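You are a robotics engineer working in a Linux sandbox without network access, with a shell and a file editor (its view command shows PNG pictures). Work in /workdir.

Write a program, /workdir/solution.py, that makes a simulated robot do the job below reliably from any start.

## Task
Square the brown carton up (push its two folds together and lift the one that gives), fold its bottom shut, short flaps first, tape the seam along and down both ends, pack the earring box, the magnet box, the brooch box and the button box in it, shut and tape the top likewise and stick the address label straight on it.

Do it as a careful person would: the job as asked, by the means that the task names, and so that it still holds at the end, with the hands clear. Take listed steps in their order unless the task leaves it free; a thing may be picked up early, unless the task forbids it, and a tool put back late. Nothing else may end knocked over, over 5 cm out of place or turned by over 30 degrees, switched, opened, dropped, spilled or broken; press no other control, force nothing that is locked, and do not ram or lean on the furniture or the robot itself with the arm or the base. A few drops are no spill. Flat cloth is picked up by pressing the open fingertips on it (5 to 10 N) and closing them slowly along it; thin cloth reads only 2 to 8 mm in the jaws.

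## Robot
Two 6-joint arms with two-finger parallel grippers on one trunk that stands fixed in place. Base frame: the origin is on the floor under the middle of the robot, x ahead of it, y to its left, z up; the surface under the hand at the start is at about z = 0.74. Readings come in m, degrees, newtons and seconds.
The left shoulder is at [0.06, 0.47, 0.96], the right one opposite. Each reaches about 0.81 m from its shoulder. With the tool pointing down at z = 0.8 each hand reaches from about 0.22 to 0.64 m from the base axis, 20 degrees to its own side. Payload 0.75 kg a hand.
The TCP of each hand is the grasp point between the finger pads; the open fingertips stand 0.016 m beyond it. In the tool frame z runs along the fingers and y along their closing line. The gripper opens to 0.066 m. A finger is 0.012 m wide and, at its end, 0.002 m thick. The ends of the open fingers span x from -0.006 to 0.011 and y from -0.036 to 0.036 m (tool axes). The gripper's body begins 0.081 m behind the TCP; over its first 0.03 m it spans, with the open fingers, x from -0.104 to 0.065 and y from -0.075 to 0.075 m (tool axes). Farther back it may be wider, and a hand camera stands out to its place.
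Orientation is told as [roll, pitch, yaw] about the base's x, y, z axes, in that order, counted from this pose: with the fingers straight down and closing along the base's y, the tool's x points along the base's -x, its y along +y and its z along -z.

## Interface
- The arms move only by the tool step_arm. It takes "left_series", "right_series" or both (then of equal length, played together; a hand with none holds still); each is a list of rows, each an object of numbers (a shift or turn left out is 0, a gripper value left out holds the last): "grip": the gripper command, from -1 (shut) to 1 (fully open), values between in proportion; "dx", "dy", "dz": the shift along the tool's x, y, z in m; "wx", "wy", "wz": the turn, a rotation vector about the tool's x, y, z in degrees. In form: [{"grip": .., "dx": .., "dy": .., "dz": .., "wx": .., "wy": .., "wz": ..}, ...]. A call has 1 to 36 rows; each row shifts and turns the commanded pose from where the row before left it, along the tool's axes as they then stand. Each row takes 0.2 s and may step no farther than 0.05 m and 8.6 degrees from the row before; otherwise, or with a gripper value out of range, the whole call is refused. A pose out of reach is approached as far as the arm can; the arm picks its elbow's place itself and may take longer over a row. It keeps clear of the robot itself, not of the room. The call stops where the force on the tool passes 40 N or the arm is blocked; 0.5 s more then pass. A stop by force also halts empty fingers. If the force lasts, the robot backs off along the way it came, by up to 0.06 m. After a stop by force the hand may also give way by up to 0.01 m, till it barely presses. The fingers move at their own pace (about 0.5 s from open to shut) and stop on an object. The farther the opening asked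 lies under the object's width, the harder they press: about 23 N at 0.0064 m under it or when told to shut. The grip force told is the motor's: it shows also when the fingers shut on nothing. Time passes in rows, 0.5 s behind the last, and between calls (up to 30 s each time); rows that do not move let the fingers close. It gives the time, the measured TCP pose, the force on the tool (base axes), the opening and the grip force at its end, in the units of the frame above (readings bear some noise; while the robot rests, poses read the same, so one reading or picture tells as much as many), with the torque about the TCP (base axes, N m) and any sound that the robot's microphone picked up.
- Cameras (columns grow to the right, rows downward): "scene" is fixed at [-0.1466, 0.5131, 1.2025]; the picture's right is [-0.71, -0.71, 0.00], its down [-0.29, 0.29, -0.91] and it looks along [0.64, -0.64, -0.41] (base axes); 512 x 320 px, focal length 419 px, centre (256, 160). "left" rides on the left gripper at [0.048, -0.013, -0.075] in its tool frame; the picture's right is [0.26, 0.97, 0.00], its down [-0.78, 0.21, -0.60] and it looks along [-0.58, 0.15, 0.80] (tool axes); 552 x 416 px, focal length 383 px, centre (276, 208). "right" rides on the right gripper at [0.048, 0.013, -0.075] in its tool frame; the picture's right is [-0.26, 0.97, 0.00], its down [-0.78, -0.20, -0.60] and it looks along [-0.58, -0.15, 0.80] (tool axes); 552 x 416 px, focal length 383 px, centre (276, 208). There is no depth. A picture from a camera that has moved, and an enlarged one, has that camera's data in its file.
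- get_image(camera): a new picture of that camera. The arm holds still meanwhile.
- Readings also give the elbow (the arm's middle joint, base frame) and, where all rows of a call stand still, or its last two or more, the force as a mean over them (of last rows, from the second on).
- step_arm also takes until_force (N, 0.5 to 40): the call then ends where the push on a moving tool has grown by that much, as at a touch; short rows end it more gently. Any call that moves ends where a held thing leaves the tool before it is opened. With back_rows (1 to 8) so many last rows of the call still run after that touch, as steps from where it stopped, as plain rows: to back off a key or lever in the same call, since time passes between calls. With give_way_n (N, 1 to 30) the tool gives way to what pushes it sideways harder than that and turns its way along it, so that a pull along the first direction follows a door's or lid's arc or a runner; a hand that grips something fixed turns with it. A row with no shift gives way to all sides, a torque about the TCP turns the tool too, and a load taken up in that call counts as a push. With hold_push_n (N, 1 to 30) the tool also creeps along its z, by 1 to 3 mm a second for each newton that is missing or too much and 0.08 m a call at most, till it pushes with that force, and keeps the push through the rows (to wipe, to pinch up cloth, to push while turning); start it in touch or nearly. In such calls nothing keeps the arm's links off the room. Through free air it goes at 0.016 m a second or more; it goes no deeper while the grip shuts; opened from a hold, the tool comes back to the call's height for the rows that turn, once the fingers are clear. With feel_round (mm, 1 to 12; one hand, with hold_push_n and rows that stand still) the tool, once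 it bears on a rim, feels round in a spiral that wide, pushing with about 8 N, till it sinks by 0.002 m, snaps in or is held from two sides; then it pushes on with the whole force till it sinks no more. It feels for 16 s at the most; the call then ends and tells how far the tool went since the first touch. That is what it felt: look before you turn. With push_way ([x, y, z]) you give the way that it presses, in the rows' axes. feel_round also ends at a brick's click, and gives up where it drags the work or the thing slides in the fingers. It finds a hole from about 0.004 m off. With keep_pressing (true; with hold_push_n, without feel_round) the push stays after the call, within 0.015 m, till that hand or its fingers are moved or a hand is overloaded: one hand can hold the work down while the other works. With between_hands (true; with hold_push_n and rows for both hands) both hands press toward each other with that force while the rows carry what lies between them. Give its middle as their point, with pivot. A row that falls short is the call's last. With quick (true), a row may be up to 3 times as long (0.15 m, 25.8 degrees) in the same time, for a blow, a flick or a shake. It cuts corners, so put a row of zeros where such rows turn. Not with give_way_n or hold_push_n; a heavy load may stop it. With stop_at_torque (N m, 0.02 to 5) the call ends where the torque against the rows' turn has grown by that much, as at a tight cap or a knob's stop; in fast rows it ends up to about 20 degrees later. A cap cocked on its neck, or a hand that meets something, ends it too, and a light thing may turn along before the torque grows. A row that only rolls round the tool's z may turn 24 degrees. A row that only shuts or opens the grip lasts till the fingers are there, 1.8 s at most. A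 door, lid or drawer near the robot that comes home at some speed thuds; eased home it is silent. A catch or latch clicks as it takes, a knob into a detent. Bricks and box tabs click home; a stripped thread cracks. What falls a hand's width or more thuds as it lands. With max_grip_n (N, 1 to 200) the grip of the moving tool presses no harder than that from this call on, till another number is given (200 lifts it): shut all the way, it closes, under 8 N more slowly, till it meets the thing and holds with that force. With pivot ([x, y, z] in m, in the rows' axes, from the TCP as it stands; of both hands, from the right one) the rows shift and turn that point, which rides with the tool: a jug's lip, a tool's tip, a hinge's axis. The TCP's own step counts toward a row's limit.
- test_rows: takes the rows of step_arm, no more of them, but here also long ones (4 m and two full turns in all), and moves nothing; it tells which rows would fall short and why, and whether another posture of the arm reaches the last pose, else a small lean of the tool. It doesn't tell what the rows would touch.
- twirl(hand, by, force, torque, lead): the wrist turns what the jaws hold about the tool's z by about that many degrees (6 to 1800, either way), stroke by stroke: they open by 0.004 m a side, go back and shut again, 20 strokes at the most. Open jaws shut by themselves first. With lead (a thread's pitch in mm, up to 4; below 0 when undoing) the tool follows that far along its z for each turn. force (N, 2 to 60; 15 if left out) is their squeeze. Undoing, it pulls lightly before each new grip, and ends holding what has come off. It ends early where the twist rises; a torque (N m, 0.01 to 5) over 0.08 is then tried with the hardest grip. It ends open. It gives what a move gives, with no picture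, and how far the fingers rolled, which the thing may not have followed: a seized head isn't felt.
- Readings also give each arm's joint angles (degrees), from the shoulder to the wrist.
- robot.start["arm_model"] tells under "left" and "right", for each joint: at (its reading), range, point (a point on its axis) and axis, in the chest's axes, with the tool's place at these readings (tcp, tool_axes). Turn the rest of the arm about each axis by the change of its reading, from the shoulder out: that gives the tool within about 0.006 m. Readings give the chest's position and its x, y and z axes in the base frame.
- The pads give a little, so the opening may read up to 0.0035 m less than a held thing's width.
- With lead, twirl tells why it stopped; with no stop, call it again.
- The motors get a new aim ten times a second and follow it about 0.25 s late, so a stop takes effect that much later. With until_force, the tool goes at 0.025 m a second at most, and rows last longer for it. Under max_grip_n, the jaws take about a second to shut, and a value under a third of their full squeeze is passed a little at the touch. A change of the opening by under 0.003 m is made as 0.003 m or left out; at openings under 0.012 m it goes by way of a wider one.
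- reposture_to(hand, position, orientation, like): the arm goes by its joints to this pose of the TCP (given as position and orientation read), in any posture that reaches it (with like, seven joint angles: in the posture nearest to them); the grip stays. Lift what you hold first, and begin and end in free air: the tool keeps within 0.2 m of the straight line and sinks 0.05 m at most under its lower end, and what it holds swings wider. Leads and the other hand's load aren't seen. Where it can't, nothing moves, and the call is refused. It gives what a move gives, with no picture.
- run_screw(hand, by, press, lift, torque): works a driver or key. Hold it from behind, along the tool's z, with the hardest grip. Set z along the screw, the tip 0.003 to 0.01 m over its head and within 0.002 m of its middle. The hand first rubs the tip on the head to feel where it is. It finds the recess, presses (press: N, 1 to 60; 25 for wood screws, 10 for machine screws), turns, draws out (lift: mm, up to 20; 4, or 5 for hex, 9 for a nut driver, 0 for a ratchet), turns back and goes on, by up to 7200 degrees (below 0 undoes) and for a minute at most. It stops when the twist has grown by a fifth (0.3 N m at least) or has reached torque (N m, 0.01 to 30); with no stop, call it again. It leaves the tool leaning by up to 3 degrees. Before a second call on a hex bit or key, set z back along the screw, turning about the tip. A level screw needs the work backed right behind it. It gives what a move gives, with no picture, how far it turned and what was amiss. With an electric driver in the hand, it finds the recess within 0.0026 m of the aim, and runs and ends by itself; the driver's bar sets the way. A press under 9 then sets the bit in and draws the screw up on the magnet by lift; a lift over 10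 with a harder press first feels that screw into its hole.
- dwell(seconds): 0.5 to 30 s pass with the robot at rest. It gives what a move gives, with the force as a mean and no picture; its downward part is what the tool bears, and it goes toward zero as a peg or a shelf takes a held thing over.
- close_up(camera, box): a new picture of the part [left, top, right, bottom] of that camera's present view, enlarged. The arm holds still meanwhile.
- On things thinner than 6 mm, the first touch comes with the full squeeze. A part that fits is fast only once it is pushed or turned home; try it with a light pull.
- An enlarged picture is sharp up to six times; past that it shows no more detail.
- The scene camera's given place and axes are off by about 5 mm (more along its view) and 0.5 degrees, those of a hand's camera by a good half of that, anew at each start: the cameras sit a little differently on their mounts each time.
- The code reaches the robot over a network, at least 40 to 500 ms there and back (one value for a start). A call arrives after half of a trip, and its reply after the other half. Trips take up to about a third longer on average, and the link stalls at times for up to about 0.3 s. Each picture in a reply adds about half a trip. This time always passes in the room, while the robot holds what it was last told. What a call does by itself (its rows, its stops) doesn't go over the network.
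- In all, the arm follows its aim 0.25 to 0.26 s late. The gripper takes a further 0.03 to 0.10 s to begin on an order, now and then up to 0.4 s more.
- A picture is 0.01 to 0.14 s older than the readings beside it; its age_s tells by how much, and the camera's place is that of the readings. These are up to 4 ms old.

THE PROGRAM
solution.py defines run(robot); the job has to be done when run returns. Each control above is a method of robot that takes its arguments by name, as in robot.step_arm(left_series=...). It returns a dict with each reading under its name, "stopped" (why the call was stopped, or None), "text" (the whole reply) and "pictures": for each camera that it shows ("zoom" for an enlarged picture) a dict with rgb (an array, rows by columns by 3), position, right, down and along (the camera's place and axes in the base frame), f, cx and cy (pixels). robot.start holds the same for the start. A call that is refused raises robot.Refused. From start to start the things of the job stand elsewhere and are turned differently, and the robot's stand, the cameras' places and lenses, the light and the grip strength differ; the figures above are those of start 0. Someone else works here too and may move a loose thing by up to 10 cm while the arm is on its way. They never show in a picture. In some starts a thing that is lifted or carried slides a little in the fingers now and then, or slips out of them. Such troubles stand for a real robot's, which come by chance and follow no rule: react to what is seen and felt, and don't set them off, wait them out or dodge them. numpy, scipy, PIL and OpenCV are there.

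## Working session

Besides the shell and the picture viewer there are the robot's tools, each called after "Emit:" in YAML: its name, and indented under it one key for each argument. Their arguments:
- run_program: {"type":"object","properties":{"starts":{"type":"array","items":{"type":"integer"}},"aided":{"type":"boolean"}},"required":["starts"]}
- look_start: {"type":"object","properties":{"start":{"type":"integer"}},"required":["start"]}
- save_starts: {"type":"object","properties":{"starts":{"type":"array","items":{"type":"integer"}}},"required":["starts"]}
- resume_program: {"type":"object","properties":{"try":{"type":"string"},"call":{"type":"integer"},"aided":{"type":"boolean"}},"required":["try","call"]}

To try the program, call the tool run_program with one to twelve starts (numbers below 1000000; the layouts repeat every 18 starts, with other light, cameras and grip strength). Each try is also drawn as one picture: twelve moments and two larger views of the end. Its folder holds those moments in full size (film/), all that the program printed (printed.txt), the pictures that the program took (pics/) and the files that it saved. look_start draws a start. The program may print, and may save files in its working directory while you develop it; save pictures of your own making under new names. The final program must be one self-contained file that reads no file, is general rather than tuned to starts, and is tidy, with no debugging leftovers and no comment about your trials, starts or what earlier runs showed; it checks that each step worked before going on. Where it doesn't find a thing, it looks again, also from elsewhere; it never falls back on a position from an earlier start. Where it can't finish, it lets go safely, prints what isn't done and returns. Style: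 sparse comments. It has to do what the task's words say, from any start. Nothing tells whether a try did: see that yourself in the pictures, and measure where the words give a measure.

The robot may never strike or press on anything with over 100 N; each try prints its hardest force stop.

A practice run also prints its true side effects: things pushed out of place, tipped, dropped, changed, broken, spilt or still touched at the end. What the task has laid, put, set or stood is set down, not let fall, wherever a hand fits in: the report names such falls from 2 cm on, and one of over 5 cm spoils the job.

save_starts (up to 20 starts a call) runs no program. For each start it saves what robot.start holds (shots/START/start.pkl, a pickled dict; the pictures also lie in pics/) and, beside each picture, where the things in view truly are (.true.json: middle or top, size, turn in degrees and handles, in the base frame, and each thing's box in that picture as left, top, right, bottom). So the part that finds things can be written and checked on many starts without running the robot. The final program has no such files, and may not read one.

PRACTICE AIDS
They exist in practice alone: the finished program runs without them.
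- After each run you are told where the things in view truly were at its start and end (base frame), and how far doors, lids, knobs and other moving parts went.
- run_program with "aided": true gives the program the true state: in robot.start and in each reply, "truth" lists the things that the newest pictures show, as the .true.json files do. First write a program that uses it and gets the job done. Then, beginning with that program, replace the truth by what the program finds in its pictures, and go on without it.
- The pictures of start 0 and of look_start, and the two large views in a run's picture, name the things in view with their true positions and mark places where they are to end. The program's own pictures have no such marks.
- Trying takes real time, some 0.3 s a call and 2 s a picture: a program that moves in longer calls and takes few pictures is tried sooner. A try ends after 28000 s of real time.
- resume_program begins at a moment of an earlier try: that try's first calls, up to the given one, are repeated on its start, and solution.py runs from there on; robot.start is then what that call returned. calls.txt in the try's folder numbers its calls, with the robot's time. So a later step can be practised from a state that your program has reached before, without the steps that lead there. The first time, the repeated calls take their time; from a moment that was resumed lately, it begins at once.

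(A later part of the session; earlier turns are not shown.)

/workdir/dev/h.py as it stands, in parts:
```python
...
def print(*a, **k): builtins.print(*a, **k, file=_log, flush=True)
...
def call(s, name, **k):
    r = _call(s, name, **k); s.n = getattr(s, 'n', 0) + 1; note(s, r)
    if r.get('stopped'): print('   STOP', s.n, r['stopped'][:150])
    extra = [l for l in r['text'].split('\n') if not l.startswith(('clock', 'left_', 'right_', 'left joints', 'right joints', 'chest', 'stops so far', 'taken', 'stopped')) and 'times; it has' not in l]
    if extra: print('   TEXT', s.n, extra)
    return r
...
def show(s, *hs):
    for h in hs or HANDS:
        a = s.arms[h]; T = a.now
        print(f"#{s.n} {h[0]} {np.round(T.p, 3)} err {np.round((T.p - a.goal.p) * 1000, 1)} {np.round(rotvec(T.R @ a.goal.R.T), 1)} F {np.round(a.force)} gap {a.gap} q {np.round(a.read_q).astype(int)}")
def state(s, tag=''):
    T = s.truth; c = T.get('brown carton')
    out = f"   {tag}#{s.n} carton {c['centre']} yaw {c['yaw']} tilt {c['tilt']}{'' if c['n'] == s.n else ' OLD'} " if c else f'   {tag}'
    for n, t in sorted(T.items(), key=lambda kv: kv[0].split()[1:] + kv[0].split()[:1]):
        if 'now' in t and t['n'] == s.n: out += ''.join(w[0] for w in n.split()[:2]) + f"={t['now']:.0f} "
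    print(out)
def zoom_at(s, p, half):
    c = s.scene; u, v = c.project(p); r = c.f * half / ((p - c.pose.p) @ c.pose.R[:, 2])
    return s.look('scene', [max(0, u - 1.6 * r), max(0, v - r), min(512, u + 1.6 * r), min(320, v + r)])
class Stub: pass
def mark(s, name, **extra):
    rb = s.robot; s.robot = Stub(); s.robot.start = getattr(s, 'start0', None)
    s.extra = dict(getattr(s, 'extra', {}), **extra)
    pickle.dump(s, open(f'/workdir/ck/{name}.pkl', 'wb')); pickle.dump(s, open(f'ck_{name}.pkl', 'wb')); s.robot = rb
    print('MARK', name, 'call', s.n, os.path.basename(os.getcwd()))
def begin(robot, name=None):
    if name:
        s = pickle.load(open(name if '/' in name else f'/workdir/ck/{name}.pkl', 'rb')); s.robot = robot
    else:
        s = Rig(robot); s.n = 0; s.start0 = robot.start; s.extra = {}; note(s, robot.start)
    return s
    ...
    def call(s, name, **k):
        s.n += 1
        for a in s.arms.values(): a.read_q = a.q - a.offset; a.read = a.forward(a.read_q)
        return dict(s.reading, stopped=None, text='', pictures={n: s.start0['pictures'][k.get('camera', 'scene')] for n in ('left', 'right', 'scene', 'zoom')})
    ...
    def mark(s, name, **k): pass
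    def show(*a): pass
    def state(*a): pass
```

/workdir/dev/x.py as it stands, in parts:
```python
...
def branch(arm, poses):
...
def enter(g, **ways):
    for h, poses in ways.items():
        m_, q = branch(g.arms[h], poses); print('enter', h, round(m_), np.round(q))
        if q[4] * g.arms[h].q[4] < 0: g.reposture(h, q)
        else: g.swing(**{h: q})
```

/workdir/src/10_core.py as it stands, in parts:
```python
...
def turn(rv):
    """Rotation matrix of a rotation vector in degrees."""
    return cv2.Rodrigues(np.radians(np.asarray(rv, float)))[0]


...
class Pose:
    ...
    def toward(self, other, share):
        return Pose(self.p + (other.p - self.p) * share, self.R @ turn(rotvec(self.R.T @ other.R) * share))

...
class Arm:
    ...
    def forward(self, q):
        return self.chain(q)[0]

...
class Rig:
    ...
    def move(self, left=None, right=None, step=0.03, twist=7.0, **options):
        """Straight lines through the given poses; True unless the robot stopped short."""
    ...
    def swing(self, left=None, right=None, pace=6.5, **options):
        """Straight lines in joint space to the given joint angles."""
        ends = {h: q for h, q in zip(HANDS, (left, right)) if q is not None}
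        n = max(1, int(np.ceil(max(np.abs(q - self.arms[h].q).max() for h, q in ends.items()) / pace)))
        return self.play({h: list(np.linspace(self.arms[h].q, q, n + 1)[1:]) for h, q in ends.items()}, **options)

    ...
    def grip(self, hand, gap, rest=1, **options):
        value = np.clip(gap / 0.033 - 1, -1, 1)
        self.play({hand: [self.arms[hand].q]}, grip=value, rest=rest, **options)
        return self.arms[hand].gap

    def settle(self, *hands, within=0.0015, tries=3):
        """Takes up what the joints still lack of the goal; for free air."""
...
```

Emit:
resume_program:
  try: "031_start1"
  call: 93
  aided: true

```text
start 1: the program ran to its end; ended at 217 s after 25 calls; force stops 0; side effects: none; picture: runs/032_start1/film.png
truly, at the start (base frame, m): brown carton middle [0.426, -0.021, 0.742], turned -97.0 degrees; earring box middle [0.309, 0.33, 0.753], turned -161.0 degrees; brown carton inside top [0.384, -0.016, 0.818], turned -97.0 degrees; magnet box middle [0.36, 0.175, 0.755], turned -72.0 degrees; brooch box middle [0.467, 0.209, 0.752], turned 169.0 degrees; button box middle [0.445, 0.319, 0.754], turned 4.0 degrees; address label middle [0.567, 0.21, 0.815], turned -76.0 degrees; brown carton front bottom flap middle [0.34, -0.011, 0.742], turned to 0.0 degrees (shut 90.0, open 0.0); brown carton left bottom flap middle [0.348, 0.018, 0.748], turned to 0.0 degrees (shut 90.0, open 0.0); brown carton back bottom flap middle [0.323, -0.16, 0.751], turned to 0.0 degrees (shut 90.0, open 0.0); brown carton left wall middle [0.43, 0.009, 0.748], turned to 2.0 degrees (shut 90.0, open 0.0); brown carton back wall middle [0.409, -0.17, 0.751], turned to 178.0 degrees (shut 90.0, open 0.0); brown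 carton left top flap middle [0.511, -0.001, 0.748], turned to 0.0 degrees (shut 90.0, open 0.0); brown carton front top flap middle [0.512, -0.031, 0.742], turned to 0.0 degrees (shut 90.0, open 0.0); brown carton back top flap middle [0.495, -0.18, 0.751], turned to 0.0 degrees (shut 90.0, open 0.0); carton leaflet middle [0.684, -0.096, 0.873], turned -101.0 degrees
truly, at the end (base frame, m): brown carton middle [0.327, -0.03, 0.864], turned -85.0 degrees; earring box middle [0.309, 0.33, 0.753], turned -161.0 degrees; magnet box middle [0.36, 0.175, 0.755], turned -72.0 degrees; brooch box middle [0.467, 0.209, 0.752], turned 169.0 degrees; button box middle [0.445, 0.319, 0.754], turned 4.0 degrees; address label middle [0.567, 0.21, 0.815], turned -76.0 degrees; brown carton left bottom flap middle [0.397, 0.044, 0.922], turned to 69.4 degrees (shut 90.0, open 0.0); brown carton right bottom flap middle [0.411, -0.096, 0.914], turned to 81.7 degrees (shut 90.0, open 0.0); brown carton back bottom flap middle [0.48, -0.024, 0.95], turned to 0.9 degrees (shut 90.0, open 0.0); brown carton front bottom flap middle [0.326, -0.03, 0.95], turned to -1.5 degrees (shut 90.0, open 0.0); brown carton right wall middle [0.413, -0.133, 0.864], turned to 87.5 degrees (shut 90.0, open 0.0); brown carton left wall middle [0.395, 0.079, 0.864], turned to 87.5 degrees (shut 90.0, open 0.0); brown carton back wall middle [0.481, -0.024, 0.864], turned to 92.5 degrees (shut 90.0, open 0.0); brown carton right top flap middle [0.413, -0.134, 0.782], turned to -0.0 degrees (shut 90.0, open 0.0); brown carton left top flap middle [0.395, 0.079, 0.782], turned to 1.3 degrees (shut 90.0, open 0.0); brown carton back top flap middle [0.48, -0.024, 0.778], turned to 0.7 degrees (shut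 90.0, open 0.0)
truly, parts that move: brown carton front bottom flap turns from 90 (shut) to 0 (open) degrees: 0 at the start, -2.3 to 0.2 on the way, -1.5 at the end; brown carton left bottom flap turns from 90 (shut) to 0 (open) degrees: 0 at the start, 0 to 129 on the way, 69.4 at the end; brown carton back bottom flap turns from 90 (shut) to 0 (open) degrees: 0 at the start, 0 to 0.9 on the way, 0.9 at the end; brown carton left wall turns from 90 (shut) to 0 (open) degrees: 2 at the start, 2 to 90.9 on the way, 87.5 at the end; brown carton back wall turns from 90 (shut) to 0 (open) degrees: 178 at the start, 89.1 to 178 on the way, 92.5 at the end; brown carton left top flap turns from 90 (shut) to 0 (open) degrees: 0 at the start, 0 to 1.4 on the way, 1.3 at the end; brown carton front top flap turns from 90 (shut) to 0 (open) degrees: 0 at the start, 0 to 0.1 on the way, 0.1 at the end; brown carton back top flap turns from 90 (shut) to 0 (open) degrees: 0 at the start, 0 to 6.7 on the way, 0.7 at the end
```

```bash
cd /workdir; cat $(dev/L)/log.txt; dev/sv -c 3 -s 0.7 -9
```

```text
enter left 30 [-33.   4. 101. -44.  53. -17.]
enter right 33 [21.  8. 96. 47. 69.  2.]
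#101 l [0.397 0.068 0.978] err [3.4 3.4 5.8] [-0.1 -0.4  0.5] F [-9. 12.  1.] gap 0.0 q [-39  14  98 -45  41 -23]
#101 r [ 0.412 -0.125  0.975] err [ 2.3 -3.7  2.6] [-0.  -0.5 -0.3] F [ -8. -10.   1.] gap 0.0 q [30 14 99 50 51  4]
   held 30#102 carton [0.319, -0.033, 0.864] yaw -85.0 tilt 90 bb=1 fb=0 lb=26 rb=25 bt=1 lt=1 rt=-0 bw=90 lw=90 rw=90 
#103 l [0.389 0.093 0.98 ] err [ 1.5 -1.4  2.8] [-0.1 -0.4  0.2] F [10. -8. -1.] gap 0.0 q [-35  12 103 -52  45 -13]
#103 r [ 0.409 -0.152  0.975] err [-0.1 -0.2 -2.5] [-0.1  0.2 -0. ] F [10.  7. -2.] gap 0.0 q [ 25  13 101  54  57  -2]
   free#104 carton [0.319, -0.033, 0.864] yaw -85.0 tilt 90 bb=1 fb=0 lb=10 rb=10 bt=0 lt=1 rt=-0 bw=90 lw=90 rw=90 
#105 l [0.407 0.033 0.935] err [ 1.9 -0.4  7.4] [-0.7 -0.4  0. ] F [-4.  5.  6.] gap 0.0 q [-45  22  94 -32  31 -35]
#105 r [ 0.417 -0.09   0.933] err [ 1.8 -1.2  5.2] [ 0.4 -0.3  0. ] F [ 0. -3.  6.] gap 0.0 q [37 19 99 46 37  9]
   held 90#106 carton [0.329, -0.032, 0.864] yaw -85.0 tilt 90 bb=1 fb=0 lb=83 rb=84 bt=7 lt=1 rt=-0 bw=90 lw=90 rw=90 
#107 l [0.396 0.065 0.976] err [ 1.9 -1.9  2.4] [-0.4 -0.2 -0.2] F [10. -8. -2.] gap 0.0 q [-39  15  98 -46  41 -22]
#107 r [ 0.41  -0.123  0.972] err [-0.6  0.3 -2. ] [0.  0.  0.2] F [11.  8. -2.] gap 0.0 q [30 14 99 51 51  4]
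   free#108 carton [0.323, -0.033, 0.864] yaw -85.0 tilt 90 bb=1 fb=0 lb=43 rb=44 bt=2 lt=1 rt=-0 bw=90 lw=90 rw=90 
#109 l [0.416 0.034 0.913] err [ 1.3 -3.3 11. ] [-1.  -0.7  0.2] F [-9. 10.  1.] gap 0.0 q [-49  26  89  -3  35 -61]
#109 r [ 0.423 -0.088  0.907] err [-2.3  2.3  5.9] [ 0.6 -0.4  0.4] F [-8. -7.  3.] gap 0.0 q [42 21 97 21 32 31]
   held 120#110 carton [0.336, -0.03, 0.864] yaw -85.0 tilt 90 bb=1 fb=-2 lb=109 rb=112 bt=5 lt=1 rt=-0 bw=91 lw=89 rw=89 
#111 l [0.401 0.043 0.959] err [ 1.7 -1.3  3. ] [-0.3 -0.4  0.1] F [ 10. -11.  -2.] gap 0.0 q [-43  19  95 -38  36 -30]
#111 r [ 0.413 -0.099  0.953] err [ 0.9  1.2 -2.7] [-0.5  0.1  0.1] F [ 2.  2. -6.] gap 0.0 q [34 17 97 47 44  9]
   free#112 carton [0.326, -0.031, 0.864] yaw -85.0 tilt 90 bb=1 fb=-2 lb=57 rb=61 bt=0 lt=1 rt=-0 bw=92 lw=88 rw=88 
#113 l [0.42  0.043 0.896] err [ 0.7 -3.1  8. ] [-0.9 -0.5  0.1] F [-8.  9.  1.] gap 0.0 q [-50  28  88   7  38 -69]
#113 r [ 0.43  -0.095  0.894] err [-1.7  3.5  5.9] [ 0.7 -0.4  0.1] F [2. 4. 7.] gap 0.0 q [44 22 97  7 31 42]
   held 138#114 carton [0.336, -0.029, 0.864] yaw -85.0 tilt 90 bb=1 fb=-2 lb=129 rb=130 bt=3 lt=1 rt=-0 bw=92 lw=88 rw=88 
#115 l [0.406 0.033 0.945] err [ 3.2 -3.1  4.2] [-0.5 -0.7  0.2] F [ 10. -10.  -2.] gap 0.0 q [-44  21  94 -34  33 -34]
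#115 r [ 0.414 -0.091  0.936] err [-0.6  0.7 -5. ] [-0.3  0.2  0. ] F [ 0.  1. -6.] gap 0.0 q [36 19 98 46 40 10]
   free#116 carton [0.327, -0.03, 0.864] yaw -85.0 tilt 90 bb=1 fb=-2 lb=73 rb=82 bt=1 lt=1 rt=-0 bw=92 lw=88 rw=88 
#117 l [0.398 0.091 1.039] err [ 2.3 -0.2  1.2] [-0.1 -0.2  0.3] F [-1.  0. -6.] gap 0.0 q [-38   8  94 -34  48 -34]
#117 r [ 0.416 -0.146  1.034] err [-0.6  1.  -3.5] [-0.1  0.   0.2] F [ 1.  1. -6.] gap 0.0 q [29  8 94 43 57 13]
   away#118 carton [0.327, -0.03, 0.864] yaw -85.0 tilt 90 bb=1 fb=-2 lb=69 rb=82 bt=1 lt=1 rt=-0 bw=92 lw=88 rw=88 
MARK short0 call 118 032_start1
[102, 104, 106, 108, 110, 112, 114, 116, 118]
```

View /workdir/tmp/m.png

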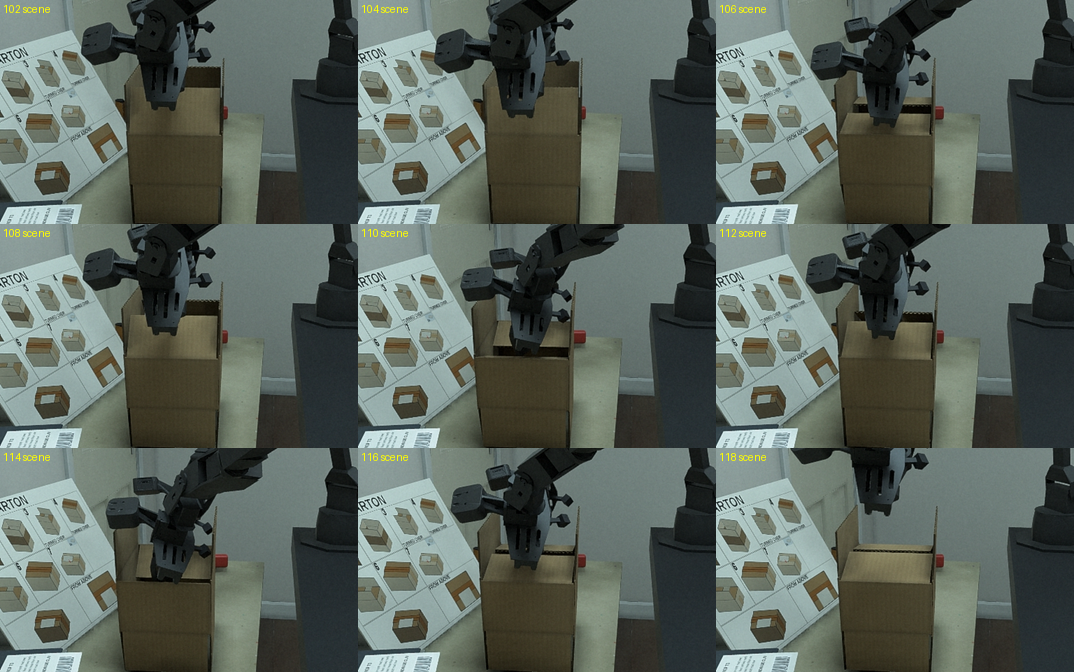

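```bash
cd /workdir
cat >> dev/x.py <<'EOF'
ROLLER = vec(0.134, -0.056, 0)
HOLD = Pose((-0.053, -0.017, -0.005), turn(Y * -39) @ DOWN)
def use(p, E, d):
    a = np.radians(E); x = -d * np.cos(a) - Z * np.sin(a); z = np.cross(Z, d); R = np.stack([x, np.cross(z, x), z], 1)
    return Pose(p - R @ ROLLER, R) @ HOLD
def gun(g, tag=''):
    t = g.truth['red tape gun']; G = g.right.now @ HOLD.inv
    print('  ', tag, t['centre'], t['yaw'], t['tilt'], t['handles'], 'pred', G.p, G @ vec(-0.094, -0.017, 0), 'roller', G @ ROLLER, [k for k in g.truth if 'tape' in k and 'gun' not in k])
EOF
cat > solution.py <<'EOF'
import sys; sys.path.insert(0, '/workdir/dev')
from x import *
def run(robot):
    g = begin(robot, 'short0')
    B = Pose((0.4035, -0.027, 0.915), turn(Z * -85)); u, v = B.R[:, 0], B.R[:, 1]
    def peek(tag=''): show(g); zoom_at(g, B.p, 0.2); state(g, tag)
    def F(h, a, off=0.002):
        s = 1 if h == 'left' else -1; f = np.radians(a); r = np.interp(a, (0, 30, 90), (0.06, 0.055, 0.044))
        R = B.R @ turn(Y * -s * 38) @ turn(Z * (0 if s > 0 else 180)) @ DOWN
        p = vec(-s * 0.055, s * (0.0765 - r * np.sin(f) + off * np.cos(f) - 0.033), r * np.cos(f) + off * np.sin(f))
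        return Pose(B @ p - R @ vec(0.009, 0, 0.016), R)
    enter(g, **{h: [F(h, 0, off=0.02) + Z * 0.07, F(h, 0), F(h, 90)] for h in HANDS})
    g.move(**{h: F(h, 0, off=0.02) + Z * 0.04 for h in HANDS}, grip=1, rest=2)
    g.move(**{h: F(h, 0, off=0.02) for h in HANDS}, rest=1); g.settle(*HANDS)
    at = 0
    for top in (20, 45, 70, 90):
        g.move(**{h: [F(h, a) for a in np.linspace(at, top, 4)] for h in HANDS}, step=0.008, rest=1); peek(f'held {top}'); at = top
    g.move(**{h: F(h, 90, -0.006) for h in HANDS}, rest=1); peek('press')
    mark(g, 'long0')
    g.move(right=[F('right', 90, 0.03), F('right', 90, 0.1) + u * 0.15]); peek('alone')
    G = Pose((0.496, -0.439, 0.772), turn(Z * 8)); T = G @ Pose((-0.047, -0.017, -0.005), DOWN)
    enter(g, right=[T + Z * 0.2, T])
    g.move(right=T + Z * 0.04, rest=1, grip=0.5); g.settle('right'); g.move(right=T, rest=1)
    g.grip('right', 0, rest=4)
    g.move(right=T + Z * 0.03, step=0.01); g.move(right=T + Z * 0.22, step=0.02, rest=2)
    U = use(B @ vec(0.17, 0, -0.045), 100, -u)
    g.move(right=[use(B @ vec(0.3, 0, -0.03), 60, -u).toward(g.right.goal, 0.5) + Z * 0.03, U], step=0.02, twist=5, rest=2); g.settle('right'); peek('gun'); gun(g)
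    mark(g, 'tape0')
EOF
dev/dry 2
```

```text
#131 r n=1 end [ 36  23  92  42  52 -82] margin 44 at [ 36  23  92  42  52 -82] jump 1 q5min 52 
#133 r n=8 end [ 17   7  95  39  74 -88] margin 44 at [ 36  23  92  42  52 -82] jump 4 q5min 52 
enter right 38 [ 1.  8. 97.  0. 74. -7.]
Traceback (most recent call last):
  File "<string>", line 2, in <module>
    import runpy; runpy.run_path('/workdir/solution.py')['run'](None); print('dry ok')
                  ~~~~~~~~~~~~~~~~~~~~~~~~~~~~~~~~~~~~~~~~~~~~~^^^^^^
  File "/workdir/solution.py", line 27, in run
    g.move(right=[use(B @ vec(0.3, 0, -0.03), 60, -u).toward(g.right.goal, 0.5) + Z * 0.03, U], step=0.02, twist=5, rest=2); g.settle('right'); peek('gun'); gun(g)
    ~~~~~~^^^^^^^^^^^^^^^^^^^^^^^^^^^^^^^^^^^^^^^^^^^^^^^^^^^^^^^^^^^^^^^^^^^^^^^^^^^^^^^^^^^^^^^^^^^^^^^^^^^^^^^^^^^^^^^^^
  File "m.py", line 256, in move
    return self.play(tracks, **options)
           ~~~~~~~~~^^^^^^^^^^^^^^^^^^^
  File "/workdir/dev/h.py", line 122, in play
    return _play(s, tracks, **k)
  File "m.py", line 272, in play
    raise Trouble(f'a place is out of reach of the {h} arm')
m.Trouble: a place is out of reach of the right arm
#135 r n=13 end [ 1  8 97  0 74 -7] margin 49 at [ 1  8 97  0 74 -7] jump 6 q5min 74 
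#136 r n=6 end [  1  23 110   0  47  -7] margin 44 at [  1  23 110   0  47  -7] jump 5 q5min 47 
#137 r n=2 end [  1  29 111   0  41  -7] margin 38 at [  1  29 111   0  41  -7] jump 3 q5min 41 
#138 r n=1 end [  1  29 111   0  41  -7] margin 38 at [  1  29 111   0  41  -7] jump 0 q5min 41 
#139 r n=3 end [  1  24 110   0  45  -7] margin 38 at [  1  29 111   0  41  -7] jump 2 q5min 41 
#140 r n=10 end [ 1  7 95  0 78 -7] margin 43 at [  1  24 110   0  45  -7] jump 3 q5min 45 
#141 r n=39 end [ 38 -13 122 -42  29 247] margin -78 at [ 38 -13 122 -42  29 247] jump 10 q5min 24 <<<
```

```bash
cd /workdir; python3 - <<'EOF'
s=open('/workdir/solution.py').read()
s=s.replace("    g.move(right=[use(B @ vec(0.3, 0, -0.03), 60, -u).toward(g.right.goal, 0.5) + Z * 0.03, U], step=0.02, twist=5, rest=2);","""    U0 = use(B @ vec(0.25, 0, -0.03), 100, -u); m_, q = branch(g.right, [U0, U, use(B @ vec(0, 0, 0.015), 80, -u)])
    print(m_, q, [np.round(g.right.forward(p) @ HOLD.inv @ ROLLER, 2) for p in np.linspace(g.right.q, q, 6)])
    g.swing(right=q, pace=5)
    g.move(right=U, step=0.02, twist=5, rest=2);""")
open('/workdir/solution.py','w').write(s)
EOF
dev/dry 2 5
```

```text
24.916459720478088 [  21.5916  -20.7125  125.2791  -16.1495   24.9165 -147.1552] [array([ 0.6 , -0.48,  0.87]), array([ 0.61, -0.38,  0.91]), array([ 0.57, -0.29,  0.93]), array([ 0.51, -0.25,  0.92]), array([ 0.45, -0.2
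#141 r n=29 end [  22  -21  125  -16   25 -147] margin 25 at [  22  -21  125  -16   25 -147] jump 5 q5min 25 
#142 r n=5 end [  38  -13  122  -42   29 -113] margin 25 at [  22  -21  125  -16   25 -147] jump 8 q5min 25 
    [0.496, -0.439, 0.769] 8.0 0 [[0.406, -0.469, 0.769]] pred [ 0.4252 -0.2745  0.9922] [ 0.4251 -0.2741  1.0878] roller [ 0.4183 -0.1964  0.87  ] []
dry ok
```

Emit:
resume_program:
  try: "032_start1"
  call: 118
  aided: true

```text
start 1: the program ran to its end; ended at 271 s after 31 calls; force stops 0; side effects: order left bottom is still touched; order back bottom is still touched; order gun is still touched; picture: runs/033_start1/film.png
truly, at the start (base frame, m): brown carton middle [0.426, -0.021, 0.742], turned -97.0 degrees; earring box middle [0.309, 0.33, 0.753], turned -161.0 degrees; brown carton inside top [0.384, -0.016, 0.818], turned -97.0 degrees; magnet box middle [0.36, 0.175, 0.755], turned -72.0 degrees; brooch box middle [0.467, 0.209, 0.752], turned 169.0 degrees; button box middle [0.445, 0.319, 0.754], turned 4.0 degrees; address label middle [0.567, 0.21, 0.815], turned -76.0 degrees; brown carton front bottom flap middle [0.34, -0.011, 0.742], turned to 0.0 degrees (shut 90.0, open 0.0); brown carton left bottom flap middle [0.348, 0.018, 0.748], turned to 0.0 degrees (shut 90.0, open 0.0); brown carton back bottom flap middle [0.323, -0.16, 0.751], turned to 0.0 degrees (shut 90.0, open 0.0); brown carton left wall middle [0.43, 0.009, 0.748], turned to 2.0 degrees (shut 90.0, open 0.0); brown carton back wall middle [0.409, -0.17, 0.751], turned to 178.0 degrees (shut 90.0, open 0.0); brown carton left top flap middle [0.511, -0.001, 0.748], turned to 0.0 degrees (shut 90.0, open 0.0); brown carton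 front top flap middle [0.512, -0.031, 0.742], turned to 0.0 degrees (shut 90.0, open 0.0); brown carton back top flap middle [0.495, -0.18, 0.751], turned to 0.0 degrees (shut 90.0, open 0.0); carton leaflet middle [0.684, -0.096, 0.873], turned -101.0 degrees
truly, at the end (base frame, m): brown carton middle [0.356, -0.114, 0.866], turned -41.0 degrees; earring box middle [0.309, 0.33, 0.753], turned -161.0 degrees; magnet box middle [0.36, 0.175, 0.755], turned -72.0 degrees; brooch box middle [0.467, 0.209, 0.752], turned 169.0 degrees; button box middle [0.445, 0.319, 0.754], turned 4.0 degrees; address label middle [0.567, 0.21, 0.815], turned -76.0 degrees; brown carton left bottom flap middle [0.355, -0.013, 0.906], turned to 93.9 degrees (shut 90.0, open 0.0); brown carton back bottom flap middle [0.458, -0.001, 0.952], turned to 1.5 degrees (shut 90.0, open 0.0); red tape gun middle [0.43, -0.269, 0.992], turned 96.0 degrees; brown carton back wall middle [0.46, -0.001, 0.866], turned to 91.7 degrees (shut 90.0, open 0.0); brown carton left wall middle [0.327, 0.012, 0.864], turned to 88.3 degrees (shut 90.0, open 0.0); brown carton right bottom flap middle [0.461, -0.103, 0.924], turned to 70.3 degrees (shut 90.0, open 0.0); brown carton front bottom flap middle [0.356, -0.113, 0.952], turned to 1.4 degrees (shut 90.0, open 0.0); brown carton back top flap middle [0.461, -0.002, 0.779], turned to 0.0 degrees (shut 90.0, open 0.0); brown carton left top flap middle [0.329, 0.011, 0.781], turned to 1.3 degrees (shut 90.0, open 0.0); brown carton front top flap middle [0.357, -0.115, 0.779], turned to 0.7 degrees (shut 90.0, open 0.0)
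truly, parts that move: brown carton front bottom flap turns from 90 (shut) to 0 (open) degrees: 0 at the start, -2.5 to 4.5 on the way, 1.4 at the end; brown carton left bottom flap turns from 90 (shut) to 0 (open) degrees: 0 at the start, 0 to 125.5 on the way, 93.9 at the end; brown carton back bottom flap turns from 90 (shut) to 0 (open) degrees: 0 at the start, 0 to 10.8 on the way, 1.5 at the end; brown carton left wall turns from 90 (shut) to 0 (open) degrees: 2 at the start, 2 to 90.3 on the way, 88.3 at the end; brown carton back wall turns from 90 (shut) to 0 (open) degrees: 178 at the start, 89.7 to 178 on the way, 91.7 at the end; brown carton left top flap turns from 90 (shut) to 0 (open) degrees: 0 at the start, 0 to 1.4 on the way, 1.3 at the end; brown carton front top flap turns from 90 (shut) to 0 (open) degrees: 0 at the start, -6.5 to 2.1 on the way, 0.7 at the end; brown carton back top flap turns from 90 (shut) to 0 (open) degrees: 0 at the start, 0 to 6.7 on the way, 0 at the end
```

```bash
cd /workdir; cat $(dev/L)/log.txt | cut -c1-200; dev/sv -c 4 -s 0.6 -7
```

```text
enter left 31 [-39.  30.  54. -28.  70.  50.]
enter right 44 [ 41.   7.  89.  34.  64. -64.]
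#126 l [0.436 0.041 0.989] err [12.1  7.9  1.8] [ 0.1 -0.8  1.3] F [19. -5.  3.] gap 0.0659 q [-39  25  77 -35  54  56]
#126 r [ 0.377 -0.084  0.99 ] err [-5.3  2.5  2.8] [-0.3  0.2  0.2] F [-16. -11.   1.] gap 0.0659 q [ 38  15  92  41  55 -71]
   held 20#127 carton [0.336, -0.032, 0.864] yaw -81.0 tilt 90 bb=10 fb=4 lb=68 rb=81 bt=1 ft=0 lt=1 bw=91 lw=89 rw=89 
#128 l [0.435 0.05  0.987] err [28.9 19.1 15.4] [-0.5 -3.5  2.7] F [26. -1.  9.] gap 0.0659 q [-39  22  83 -35  49  58]
#128 r [ 0.386 -0.078  0.983] err [-14.9   7.1  12. ] [0.7 0.8 1.4] F [-24. -15.  12.] gap 0.0659 q [ 37  18  90  43  56 -74]
   held 45#129 carton [0.342, -0.032, 0.864] yaw -77.0 tilt 90 bb=10 fb=4 lb=68 rb=81 bt=1 ft=-2 lt=1 bw=91 lw=89 rw=89 
#130 l [0.439 0.051 0.984] err [41.4 20.7 32.9] [-2.4 -5.3  3.6] F [25.  4. 23.] gap 0.0659 q [-38  21  85 -37  45  60]
#130 r [ 0.389 -0.072  0.971] err [-20.   12.2  19.9] [1.7 1.  2. ] F [-18.  -7.  21.] gap 0.0659 q [ 37  19  90  45  55 -76]
   held 70#131 carton [0.346, -0.03, 0.864] yaw -76.0 tilt 90 bb=11 fb=4 lb=68 rb=81 bt=4 ft=-5 lt=1 bw=91 lw=89 rw=89 
#132 l [0.441 0.051 0.979] err [43.4 20.7 44.3] [-3.3 -6.2  3.6] F [18.  9. 24.] gap 0.0659 q [-38  21  87 -39  43  63]
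#132 r [ 0.389 -0.071  0.953] err [-20.2  13.6  18. ] [1.9 1.6 1.6] F [-16.  -3.  19.] gap 0.0659 q [ 37  21  91  47  53 -78]
   held 90#133 carton [0.348, -0.03, 0.864] yaw -76.0 tilt 90 bb=11 fb=4 lb=69 rb=81 bt=5 ft=-6 lt=1 bw=91 lw=89 rw=89 
#134 l [0.443 0.05  0.972] err [44.7 19.7 45.3] [-3.4 -6.3  3.7] F [24.  4. 24.] gap 0.0659 q [-38  22  87 -40  42  64]
#134 r [ 0.388 -0.071  0.948] err [-20.8  14.   20.5] [1.9 1.5 1.7] F [-16.  -4.  21.] gap 0.0659 q [ 37  21  92  48  52 -79]
   press#135 carton [0.348, -0.03, 0.864] yaw -76.0 tilt 90 bb=11 fb=4 lb=69 rb=82 bt=5 ft=-6 lt=1 bw=91 lw=89 rw=89 
MARK long0 call 135 033_start1
#136 l [0.402 0.029 0.934] err [ 4.  -1.3  7.2] [-0.7 -0.6  0.4] F [ 2. -2.  6.] gap 0.0655 q [-42  25  89 -41  43  63]
#136 r [ 0.425 -0.232  1.029] err [ 2.4  1.9 -4.5] [-0.1  0.8 -0.5] F [ 2.  1. -4.] gap 0.0655 q [ 16   8  94  43  72 -86]
   alone#137 carton [0.358, -0.115, 0.864] yaw -41.0 tilt 90 bb=2 fb=1 lb=84 rb=70 bt=0 ft=0 lt=1 bw=92 lw=88 rw=88 
enter right 38 [ 1.  8. 97.  0. 74. -7.]
24.916459720478088 [  21.5916  -20.7125  125.2791  -16.1495   24.9165 -147.1552] [array([ 0.6 , -0.48,  0.87]), array([ 0.61, -0.38,  0.91]), array([ 0.57, -0.29,  0.93]), array([ 0.51, -0.25,  0.92])
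#148 l [0.4   0.03  0.931] err [ 2.4 -0.2  3.7] [-0.3 -0.1  0.2] F [-0.  2.  4.] gap 0.0655 q [-42  25  89 -41  43  62]
#148 r [ 0.429 -0.266  1.047] err [-0.7  0.7 -0.8] [-0.2  0.1 -0.2] F [-6. -7. -7.] gap 0.0218 q [  37  -13  122  -39   28 -111]
   gun#149 carton [0.356, -0.114, 0.866] yaw -41.0 tilt 90 bb=2 fb=1 lb=94 rb=70 bt=0 lt=1 bw=92 lw=88 rw=88 
    [0.43, -0.269, 0.991] 96.0 90 [[0.43, -0.267, 1.087]] pred [ 0.4244 -0.2739  0.9914] [ 0.4245 -0.2732  1.087 ] roller [ 0.4176 -0.1962  0.869 ] []
MARK tape0 call 149 033_start1
[127, 129, 131, 133, 135, 137, 149]
```

View /workdir/tmp/m.png

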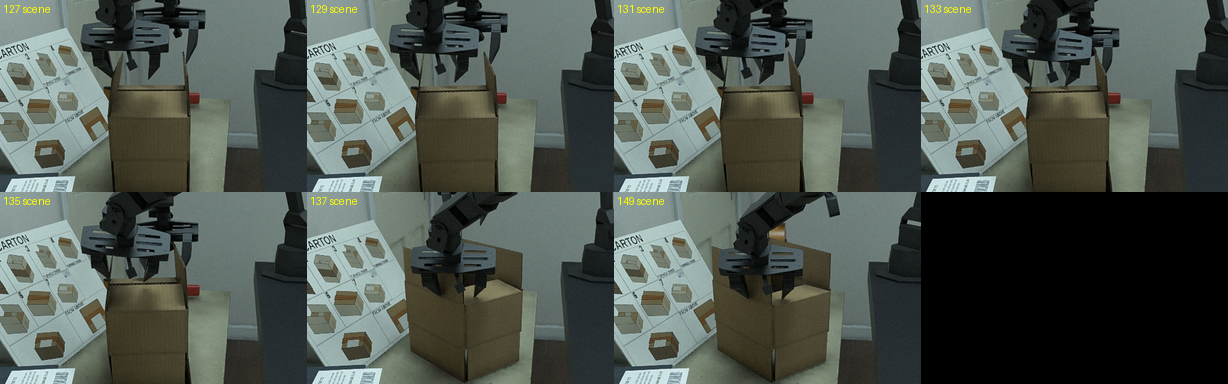

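```bash
cd /workdir
cat > solution.py <<'EOF'
import sys; sys.path.insert(0, '/workdir/dev')
from x import *
def run(robot):
    g = begin(robot, 'short0')
    B = Pose((0.4035, -0.027, 0.911), turn(Z * -85)); u, v = B.R[:, 0], B.R[:, 1]
    def peek(tag=''): show(g, 'right'); zoom_at(g, B.p, 0.2); state(g, tag)
    def S(h, a, r=0.04, off=0.004):
        s = 1 if h == 'left' else -1; t = np.interp(a, (90, 135, 170), (30, 15, -12)); f = np.radians(a)
        R = B.R @ turn(Y * -s * t) @ turn(X * 15) @ turn(Z * 90) @ DOWN
        p = vec(-s * (0.1065 - r * np.sin(f) + off * np.cos(f)), 0.025, r * np.cos(f) + off * np.sin(f))
        return Pose(B @ p - R @ vec(0.003, 0, 0.016), R)
    g.move(left=g.left.goal + vec(0, 0.15, 0.05))
    h = 'right'
    g.move(right=S(h, 60, off=0.02), rest=1); g.settle(h)
    for top, wait in ((140, 0), (140, 0), (140, 20), (160, 0), (178, 0), (178, 20)):
        g.move(right=[S(h, a) for a in np.linspace(70, top, 10)], step=0.012, rest=1)
        if wait: g.call('dwell', seconds=wait)
        peek(f'held {top} {wait}')
        g.move(right=[S(h, a, off=0.006) for a in np.linspace(top, 60, 8)], step=0.015, rest=1); zoom_at(g, B.p, 0.2); state(g, 'free')
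    g.call('dwell', seconds=20); peek('later')
EOF
dev/dry
```

```text
dry ok
```

Emit:
resume_program:
  try: "032_start1"
  call: 118
  aided: true

```text
start 1: the program ran to its end; ended at 328 s after 31 calls; force stops 0; side effects: none; picture: runs/034_start1/film.png
truly, at the start (base frame, m): brown carton middle [0.426, -0.021, 0.742], turned -97.0 degrees; earring box middle [0.309, 0.33, 0.753], turned -161.0 degrees; brown carton inside top [0.384, -0.016, 0.818], turned -97.0 degrees; magnet box middle [0.36, 0.175, 0.755], turned -72.0 degrees; brooch box middle [0.467, 0.209, 0.752], turned 169.0 degrees; button box middle [0.445, 0.319, 0.754], turned 4.0 degrees; address label middle [0.567, 0.21, 0.815], turned -76.0 degrees; brown carton front bottom flap middle [0.34, -0.011, 0.742], turned to 0.0 degrees (shut 90.0, open 0.0); brown carton left bottom flap middle [0.348, 0.018, 0.748], turned to 0.0 degrees (shut 90.0, open 0.0); brown carton back bottom flap middle [0.323, -0.16, 0.751], turned to 0.0 degrees (shut 90.0, open 0.0); brown carton left wall middle [0.43, 0.009, 0.748], turned to 2.0 degrees (shut 90.0, open 0.0); brown carton back wall middle [0.409, -0.17, 0.751], turned to 178.0 degrees (shut 90.0, open 0.0); brown carton left top flap middle [0.511, -0.001, 0.748], turned to 0.0 degrees (shut 90.0, open 0.0); brown carton front top flap middle [0.512, -0.031, 0.742], turned to 0.0 degrees (shut 90.0, open 0.0); brown carton back top flap middle [0.495, -0.18, 0.751], turned to 0.0 degrees (shut 90.0, open 0.0); carton leaflet middle [0.684, -0.096, 0.873], turned -101.0 degrees
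truly, at the end (base frame, m): brown carton middle [0.338, -0.09, 0.864], turned -94.0 degrees; earring box middle [0.309, 0.33, 0.753], turned -161.0 degrees; brown carton inside top [0.415, -0.095, 0.906], turned -94.0 degrees; magnet box middle [0.36, 0.175, 0.755], turned -72.0 degrees; brooch box middle [0.467, 0.209, 0.752], turned 169.0 degrees; button box middle [0.445, 0.319, 0.754], turned 4.0 degrees; address label middle [0.567, 0.21, 0.815], turned -76.0 degrees; brown carton back bottom flap middle [0.49, -0.106, 0.95], turned to 0.9 degrees (shut 90.0, open 0.0); brown carton right bottom flap middle [0.412, -0.167, 0.91], turned to 87.1 degrees (shut 90.0, open 0.0); brown carton left bottom flap middle [0.418, -0.026, 0.923], turned to 67.8 degrees (shut 90.0, open 0.0); brown carton back wall middle [0.491, -0.106, 0.864], turned to 92.6 degrees (shut 90.0, open 0.0); brown carton front bottom flap middle [0.337, -0.09, 0.95], turned to -1.4 degrees (shut 90.0, open 0.0); brown carton right wall middle [0.408, -0.205, 0.864], turned to 87.4 degrees (shut 90.0, open 0.0); brown carton left wall middle [0.421, 0.009, 0.864], turned to 87.4 degrees (shut 90.0, open 0.0); brown carton back top flap middle [0.49, -0.106, 0.778], turned to 1.0 degrees (shut 90.0, open 0.0); brown carton front top flap middle [0.339, -0.09, 0.778], turned to 0.8 degrees (shut 90.0, open 0.0)
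truly, parts that move: brown carton front bottom flap turns from 90 (shut) to 0 (open) degrees: 0 at the start, -1.5 to 0 on the way, -1.4 at the end; brown carton left bottom flap turns from 90 (shut) to 0 (open) degrees: 0 at the start, 0 to 68.4 on the way, 67.8 at the end; brown carton back bottom flap turns from 90 (shut) to 0 (open) degrees: 0 at the start, 0 to 0.9 on the way, 0.9 at the end; brown carton left wall turns from 90 (shut) to 0 (open) degrees: 2 at the start, 2 to 87.5 on the way, 87.4 at the end; brown carton back wall turns from 90 (shut) to 0 (open) degrees: 178 at the start, 92.5 to 178 on the way, 92.6 at the end; brown carton left top flap turns from 90 (shut) to 0 (open) degrees: 0 at the start, 0 to 1.4 on the way, 1.4 at the end; brown carton front top flap turns from 90 (shut) to 0 (open) degrees: 0 at the start, 0 to 1.6 on the way, 0.8 at the end; brown carton back top flap turns from 90 (shut) to 0 (open) degrees: 0 at the start, 0 to 1.1 on the way, 1 at the end
```

```bash
cd /workdir; cat $(dev/L)/log.txt | cut -c1-200
```

```text
#122 r [ 0.435 -0.103  0.903] err [0.4 2.7 3.8] [ 0.7 -0.5 -0.1] F [-8. -7.  2.] gap 0.0 q [44 25 88  2 47 44]
   held 140 0#123 carton [0.328, -0.028, 0.864] yaw -85.0 tilt 90 bb=1 fb=-2 lb=68 rb=130 bt=1 ft=1 rt=-0 bw=93 lw=87 rw=87 
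   free#125 carton [0.328, -0.031, 0.864] yaw -86.0 tilt 90 bb=1 fb=-1 lb=68 rb=81 bt=1 ft=1 rt=-0 bw=92 lw=88 rw=88 
#126 r [ 0.434 -0.104  0.902] err [-0.4  1.8  3.1] [ 0.4 -0.6 -0.1] F [-8. -8.  2.] gap 0.0 q [44 25 88  2 47 44]
   held 140 0#127 carton [0.328, -0.031, 0.864] yaw -87.0 tilt 90 bb=1 fb=-1 lb=68 rb=127 bt=1 ft=1 rt=-0 bw=93 lw=87 rw=87 
   free#129 carton [0.328, -0.034, 0.864] yaw -87.0 tilt 90 bb=1 fb=-1 lb=68 rb=86 bt=1 ft=1 rt=-0 bw=93 lw=87 rw=87 
#131 r [ 0.434 -0.102  0.902] err [-0.2  3.5  2.7] [ 0.3 -0.6  0. ] F [-2. -2.  2.] gap 0.0 q [44 25 88  1 47 44]
   held 140 20#132 carton [0.329, -0.034, 0.864] yaw -87.0 tilt 90 bb=1 fb=-1 lb=68 rb=123 bt=1 ft=1 rt=-0 bw=93 lw=87 rw=87 
   free#134 carton [0.329, -0.038, 0.864] yaw -88.0 tilt 90 bb=1 fb=-1 lb=68 rb=87 bt=1 ft=1 rt=-0 bw=93 lw=87 rw=87 
#135 r [ 0.434 -0.111  0.893] err [-1.2  1.7  2.4] [ 0.4 -0.4  0.1] F [-9. -8.  1.] gap 0.0 q [ 48  31  79 -12  61  51]
   held 160 0#136 carton [0.332, -0.044, 0.864] yaw -89.0 tilt 90 bb=1 fb=-1 lb=68 rb=130 bt=1 ft=1 rt=-0 bw=93 lw=87 rw=87 
   free#138 carton [0.332, -0.045, 0.864] yaw -89.0 tilt 90 bb=1 fb=-1 lb=68 rb=87 bt=1 rt=-0 bw=93 lw=87 rw=87 
#139 r [ 0.435 -0.121  0.89 ] err [-0.4  1.2  2.7] [ 0.3 -0.4  0. ] F [-9. -9.  0.] gap 0.0 q [ 49  33  76 -17  68  52]
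   held 178 0#140 carton [0.337, -0.063, 0.864] yaw -91.0 tilt 90 bb=1 fb=-1 lb=68 rb=126 bt=1 ft=1 rt=-0 bw=93 rw=87 
   free#142 carton [0.336, -0.065, 0.864] yaw -92.0 tilt 90 bb=1 fb=-1 lb=68 rb=83 bt=1 rt=-0 bw=92 lw=88 rw=88 
#144 r [ 0.435 -0.12   0.886] err [-0.3  2.1 -1. ] [-0.  -0.5 -0.1] F [-2. -0.  2.] gap 0.0 q [ 50  34  76 -17  68  53]
   held 178 20#145 carton [0.338, -0.089, 0.864] yaw -94.0 tilt 90 bb=1 fb=-1 lb=68 rb=98 bt=1 rt=-0 bw=93 lw=87 rw=87 
   free#147 carton [0.338, -0.09, 0.864] yaw -94.0 tilt 90 bb=1 fb=-1 lb=68 rb=87 bt=1 ft=1 bw=93 lw=87 rw=87 
#148 r [ 0.434 -0.108  0.948] err [-0.7 -0.7 -2.3] [-0.4  0.2 -0.3] F [ 4.  2. -2.] gap 0.0 q [38 17 96 27 39 25]
   later#149 carton [0.338, -0.09, 0.864] yaw -94.0 tilt 90 bb=1 fb=-1 lb=68 rb=87 bt=1 ft=1 bw=93 lw=87 rw=87 
```

```bash
cd /workdir; cat > solution.py <<'EOF'
import sys; sys.path.insert(0, '/workdir/dev')
from x import *
def run(robot):
    g = begin(robot, 'short0')
    B = Pose((0.4035, -0.027, 0.911), turn(Z * -85)); u, v = B.R[:, 0], B.R[:, 1]
    def peek(tag=''): show(g); zoom_at(g, B.p, 0.2); state(g, tag)
    def S(h, a, r=0.04, off=0.004):
        s = 1 if h == 'left' else -1; t = np.interp(a, (90, 135, 170), (30, 15, -3)); f = np.radians(a)
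        R = B.R @ turn(Y * -s * t) @ turn(X * 15) @ turn(Z * 90) @ DOWN
        p = vec(-s * (0.1065 - r * np.sin(f) + off * np.cos(f)), 0.025, r * np.cos(f) + off * np.sin(f))
        return Pose(B @ p - R @ vec(0.003, 0, 0.016), R)
    g.move(**{h: S(h, 60, off=0.02) for h in HANDS}, rest=1); g.settle(*HANDS)
    for top, wait in ((140, 0), (140, 0), (140, 20), (155, 0), (170, 0), (170, 20)):
        g.move(**{h: [S(h, a) for a in np.linspace(70, top, 10)] for h in HANDS}, step=0.012, rest=1)
        if wait: g.call('dwell', seconds=wait)
        peek(f'held {top} {wait}')
        g.move(**{h: [S(h, a, off=0.006) for a in np.linspace(top, 60, 8)] for h in HANDS}, step=0.015, rest=1); zoom_at(g, B.p, 0.2); state(g, 'free')
    g.call('dwell', seconds=20); peek('later')
    mark(g, 'short1')
EOF
dev/dry
```

```text
dry ok
```

Emit:
resume_program:
  try: "032_start1"
  call: 118
  aided: true

```text
start 1: the program ran to its end; ended at 326 s after 32 calls; force stops 0; side effects: none; picture: runs/035_start1/film.png
truly, at the start (base frame, m): brown carton middle [0.426, -0.021, 0.742], turned -97.0 degrees; earring box middle [0.309, 0.33, 0.753], turned -161.0 degrees; brown carton inside top [0.384, -0.016, 0.818], turned -97.0 degrees; magnet box middle [0.36, 0.175, 0.755], turned -72.0 degrees; brooch box middle [0.467, 0.209, 0.752], turned 169.0 degrees; button box middle [0.445, 0.319, 0.754], turned 4.0 degrees; address label middle [0.567, 0.21, 0.815], turned -76.0 degrees; brown carton front bottom flap middle [0.34, -0.011, 0.742], turned to 0.0 degrees (shut 90.0, open 0.0); brown carton left bottom flap middle [0.348, 0.018, 0.748], turned to 0.0 degrees (shut 90.0, open 0.0); brown carton back bottom flap middle [0.323, -0.16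, 0.751], turned to 0.0 degrees (shut 90.0, open 0.0); brown carton left wall middle [0.43, 0.009, 0.748], turned to 2.0 degrees (shut 90.0, open 0.0); brown carton back wall middle [0.409, -0.17, 0.751], turned to 178.0 degrees (shut 90.0, open 0.0); brown carton left top flap middle [0.511, -0.001, 0.748], turned to 0.0 degrees (shut 90.0, open 0.0); brown carton front top flap middle [0.512, -0.031, 0.742], turned to 0.0 degrees (shut 90.0, open 0.0); brown carton back top flap middle [0.495, -0.18, 0.751], turned to 0.0 degrees (shut 90.0, open 0.0); carton leaflet middle [0.684, -0.096, 0.873], turned -101.0 degrees
truly, at the end (base frame, m): brown carton middle [0.324, -0.025, 0.864], turned -86.0 degrees; earring box middle [0.309, 0.33, 0.753], turned -161.0 degrees; brown carton inside top [0.401, -0.021, 0.906], turned -86.0 degrees; magnet box middle [0.36, 0.175, 0.755], turned -72.0 degrees; brooch box middle [0.467, 0.209, 0.752], turned 169.0 degrees; button box middle [0.445, 0.319, 0.754], turned 4.0 degrees; address label middle [0.567, 0.21, 0.815], turned -76.0 degrees; brown carton left bottom flap middle [0.395, 0.046, 0.899], turned to 104.6 degrees (shut 90.0, open 0.0); brown carton right bottom flap middle [0.407, -0.094, 0.898], turned to 105.0 degrees (shut 90.0, open 0.0); brown carton left wall middle [0.394, 0.083, 0.864], turned to 87.3 degrees (shut 90.0, open 0.0); brown carton back bottom flap middle [0.477, -0.023, 0.95], turned to 0.6 degrees (shut 90.0, open 0.0); brown carton right wall middle [0.408, -0.131, 0.864], turned to 87.3 degrees (shut 90.0, open 0.0); brown carton back wall middle [0.478, -0.023, 0.864], turned to 92.7 degrees (shut 90.0, open 0.0); brown carton front bottom flap middle [0.323, -0.025, 0.95], turned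 to -1.4 degrees (shut 90.0, open 0.0); brown carton left top flap middle [0.394, 0.082, 0.782], turned to 1.3 degrees (shut 90.0, open 0.0); brown carton right top flap middle [0.407, -0.131, 0.782], turned to -0.0 degrees (shut 90.0, open 0.0)
truly, parts that move: brown carton front bottom flap turns from 90 (shut) to 0 (open) degrees: 0 at the start, -1.5 to 0 on the way, -1.4 at the end; brown carton left bottom flap turns from 90 (shut) to 0 (open) degrees: 0 at the start, 0 to 159.7 on the way, 104.6 at the end; brown carton back bottom flap turns from 90 (shut) to 0 (open) degrees: 0 at the start, 0 to 0.9 on the way, 0.6 at the end; brown carton left wall turns from 90 (shut) to 0 (open) degrees: 2 at the start, 2 to 87.5 on the way, 87.3 at the end; brown carton back wall turns from 90 (shut) to 0 (open) degrees: 178 at the start, 92.5 to 178 on the way, 92.7 at the end; brown carton left top flap turns from 90 (shut) to 0 (open) degrees: 0 at the start, 0 to 1.4 on the way, 1.3 at the end; brown carton front top flap turns from 90 (shut) to 0 (open) degrees: 0 at the start, 0 to 0 on the way, 0 at the end; brown carton back top flap turns from 90 (shut) to 0 (open) degrees: 0 at the start, -0.7 to 0.5 on the way, 0.4 at the end
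```

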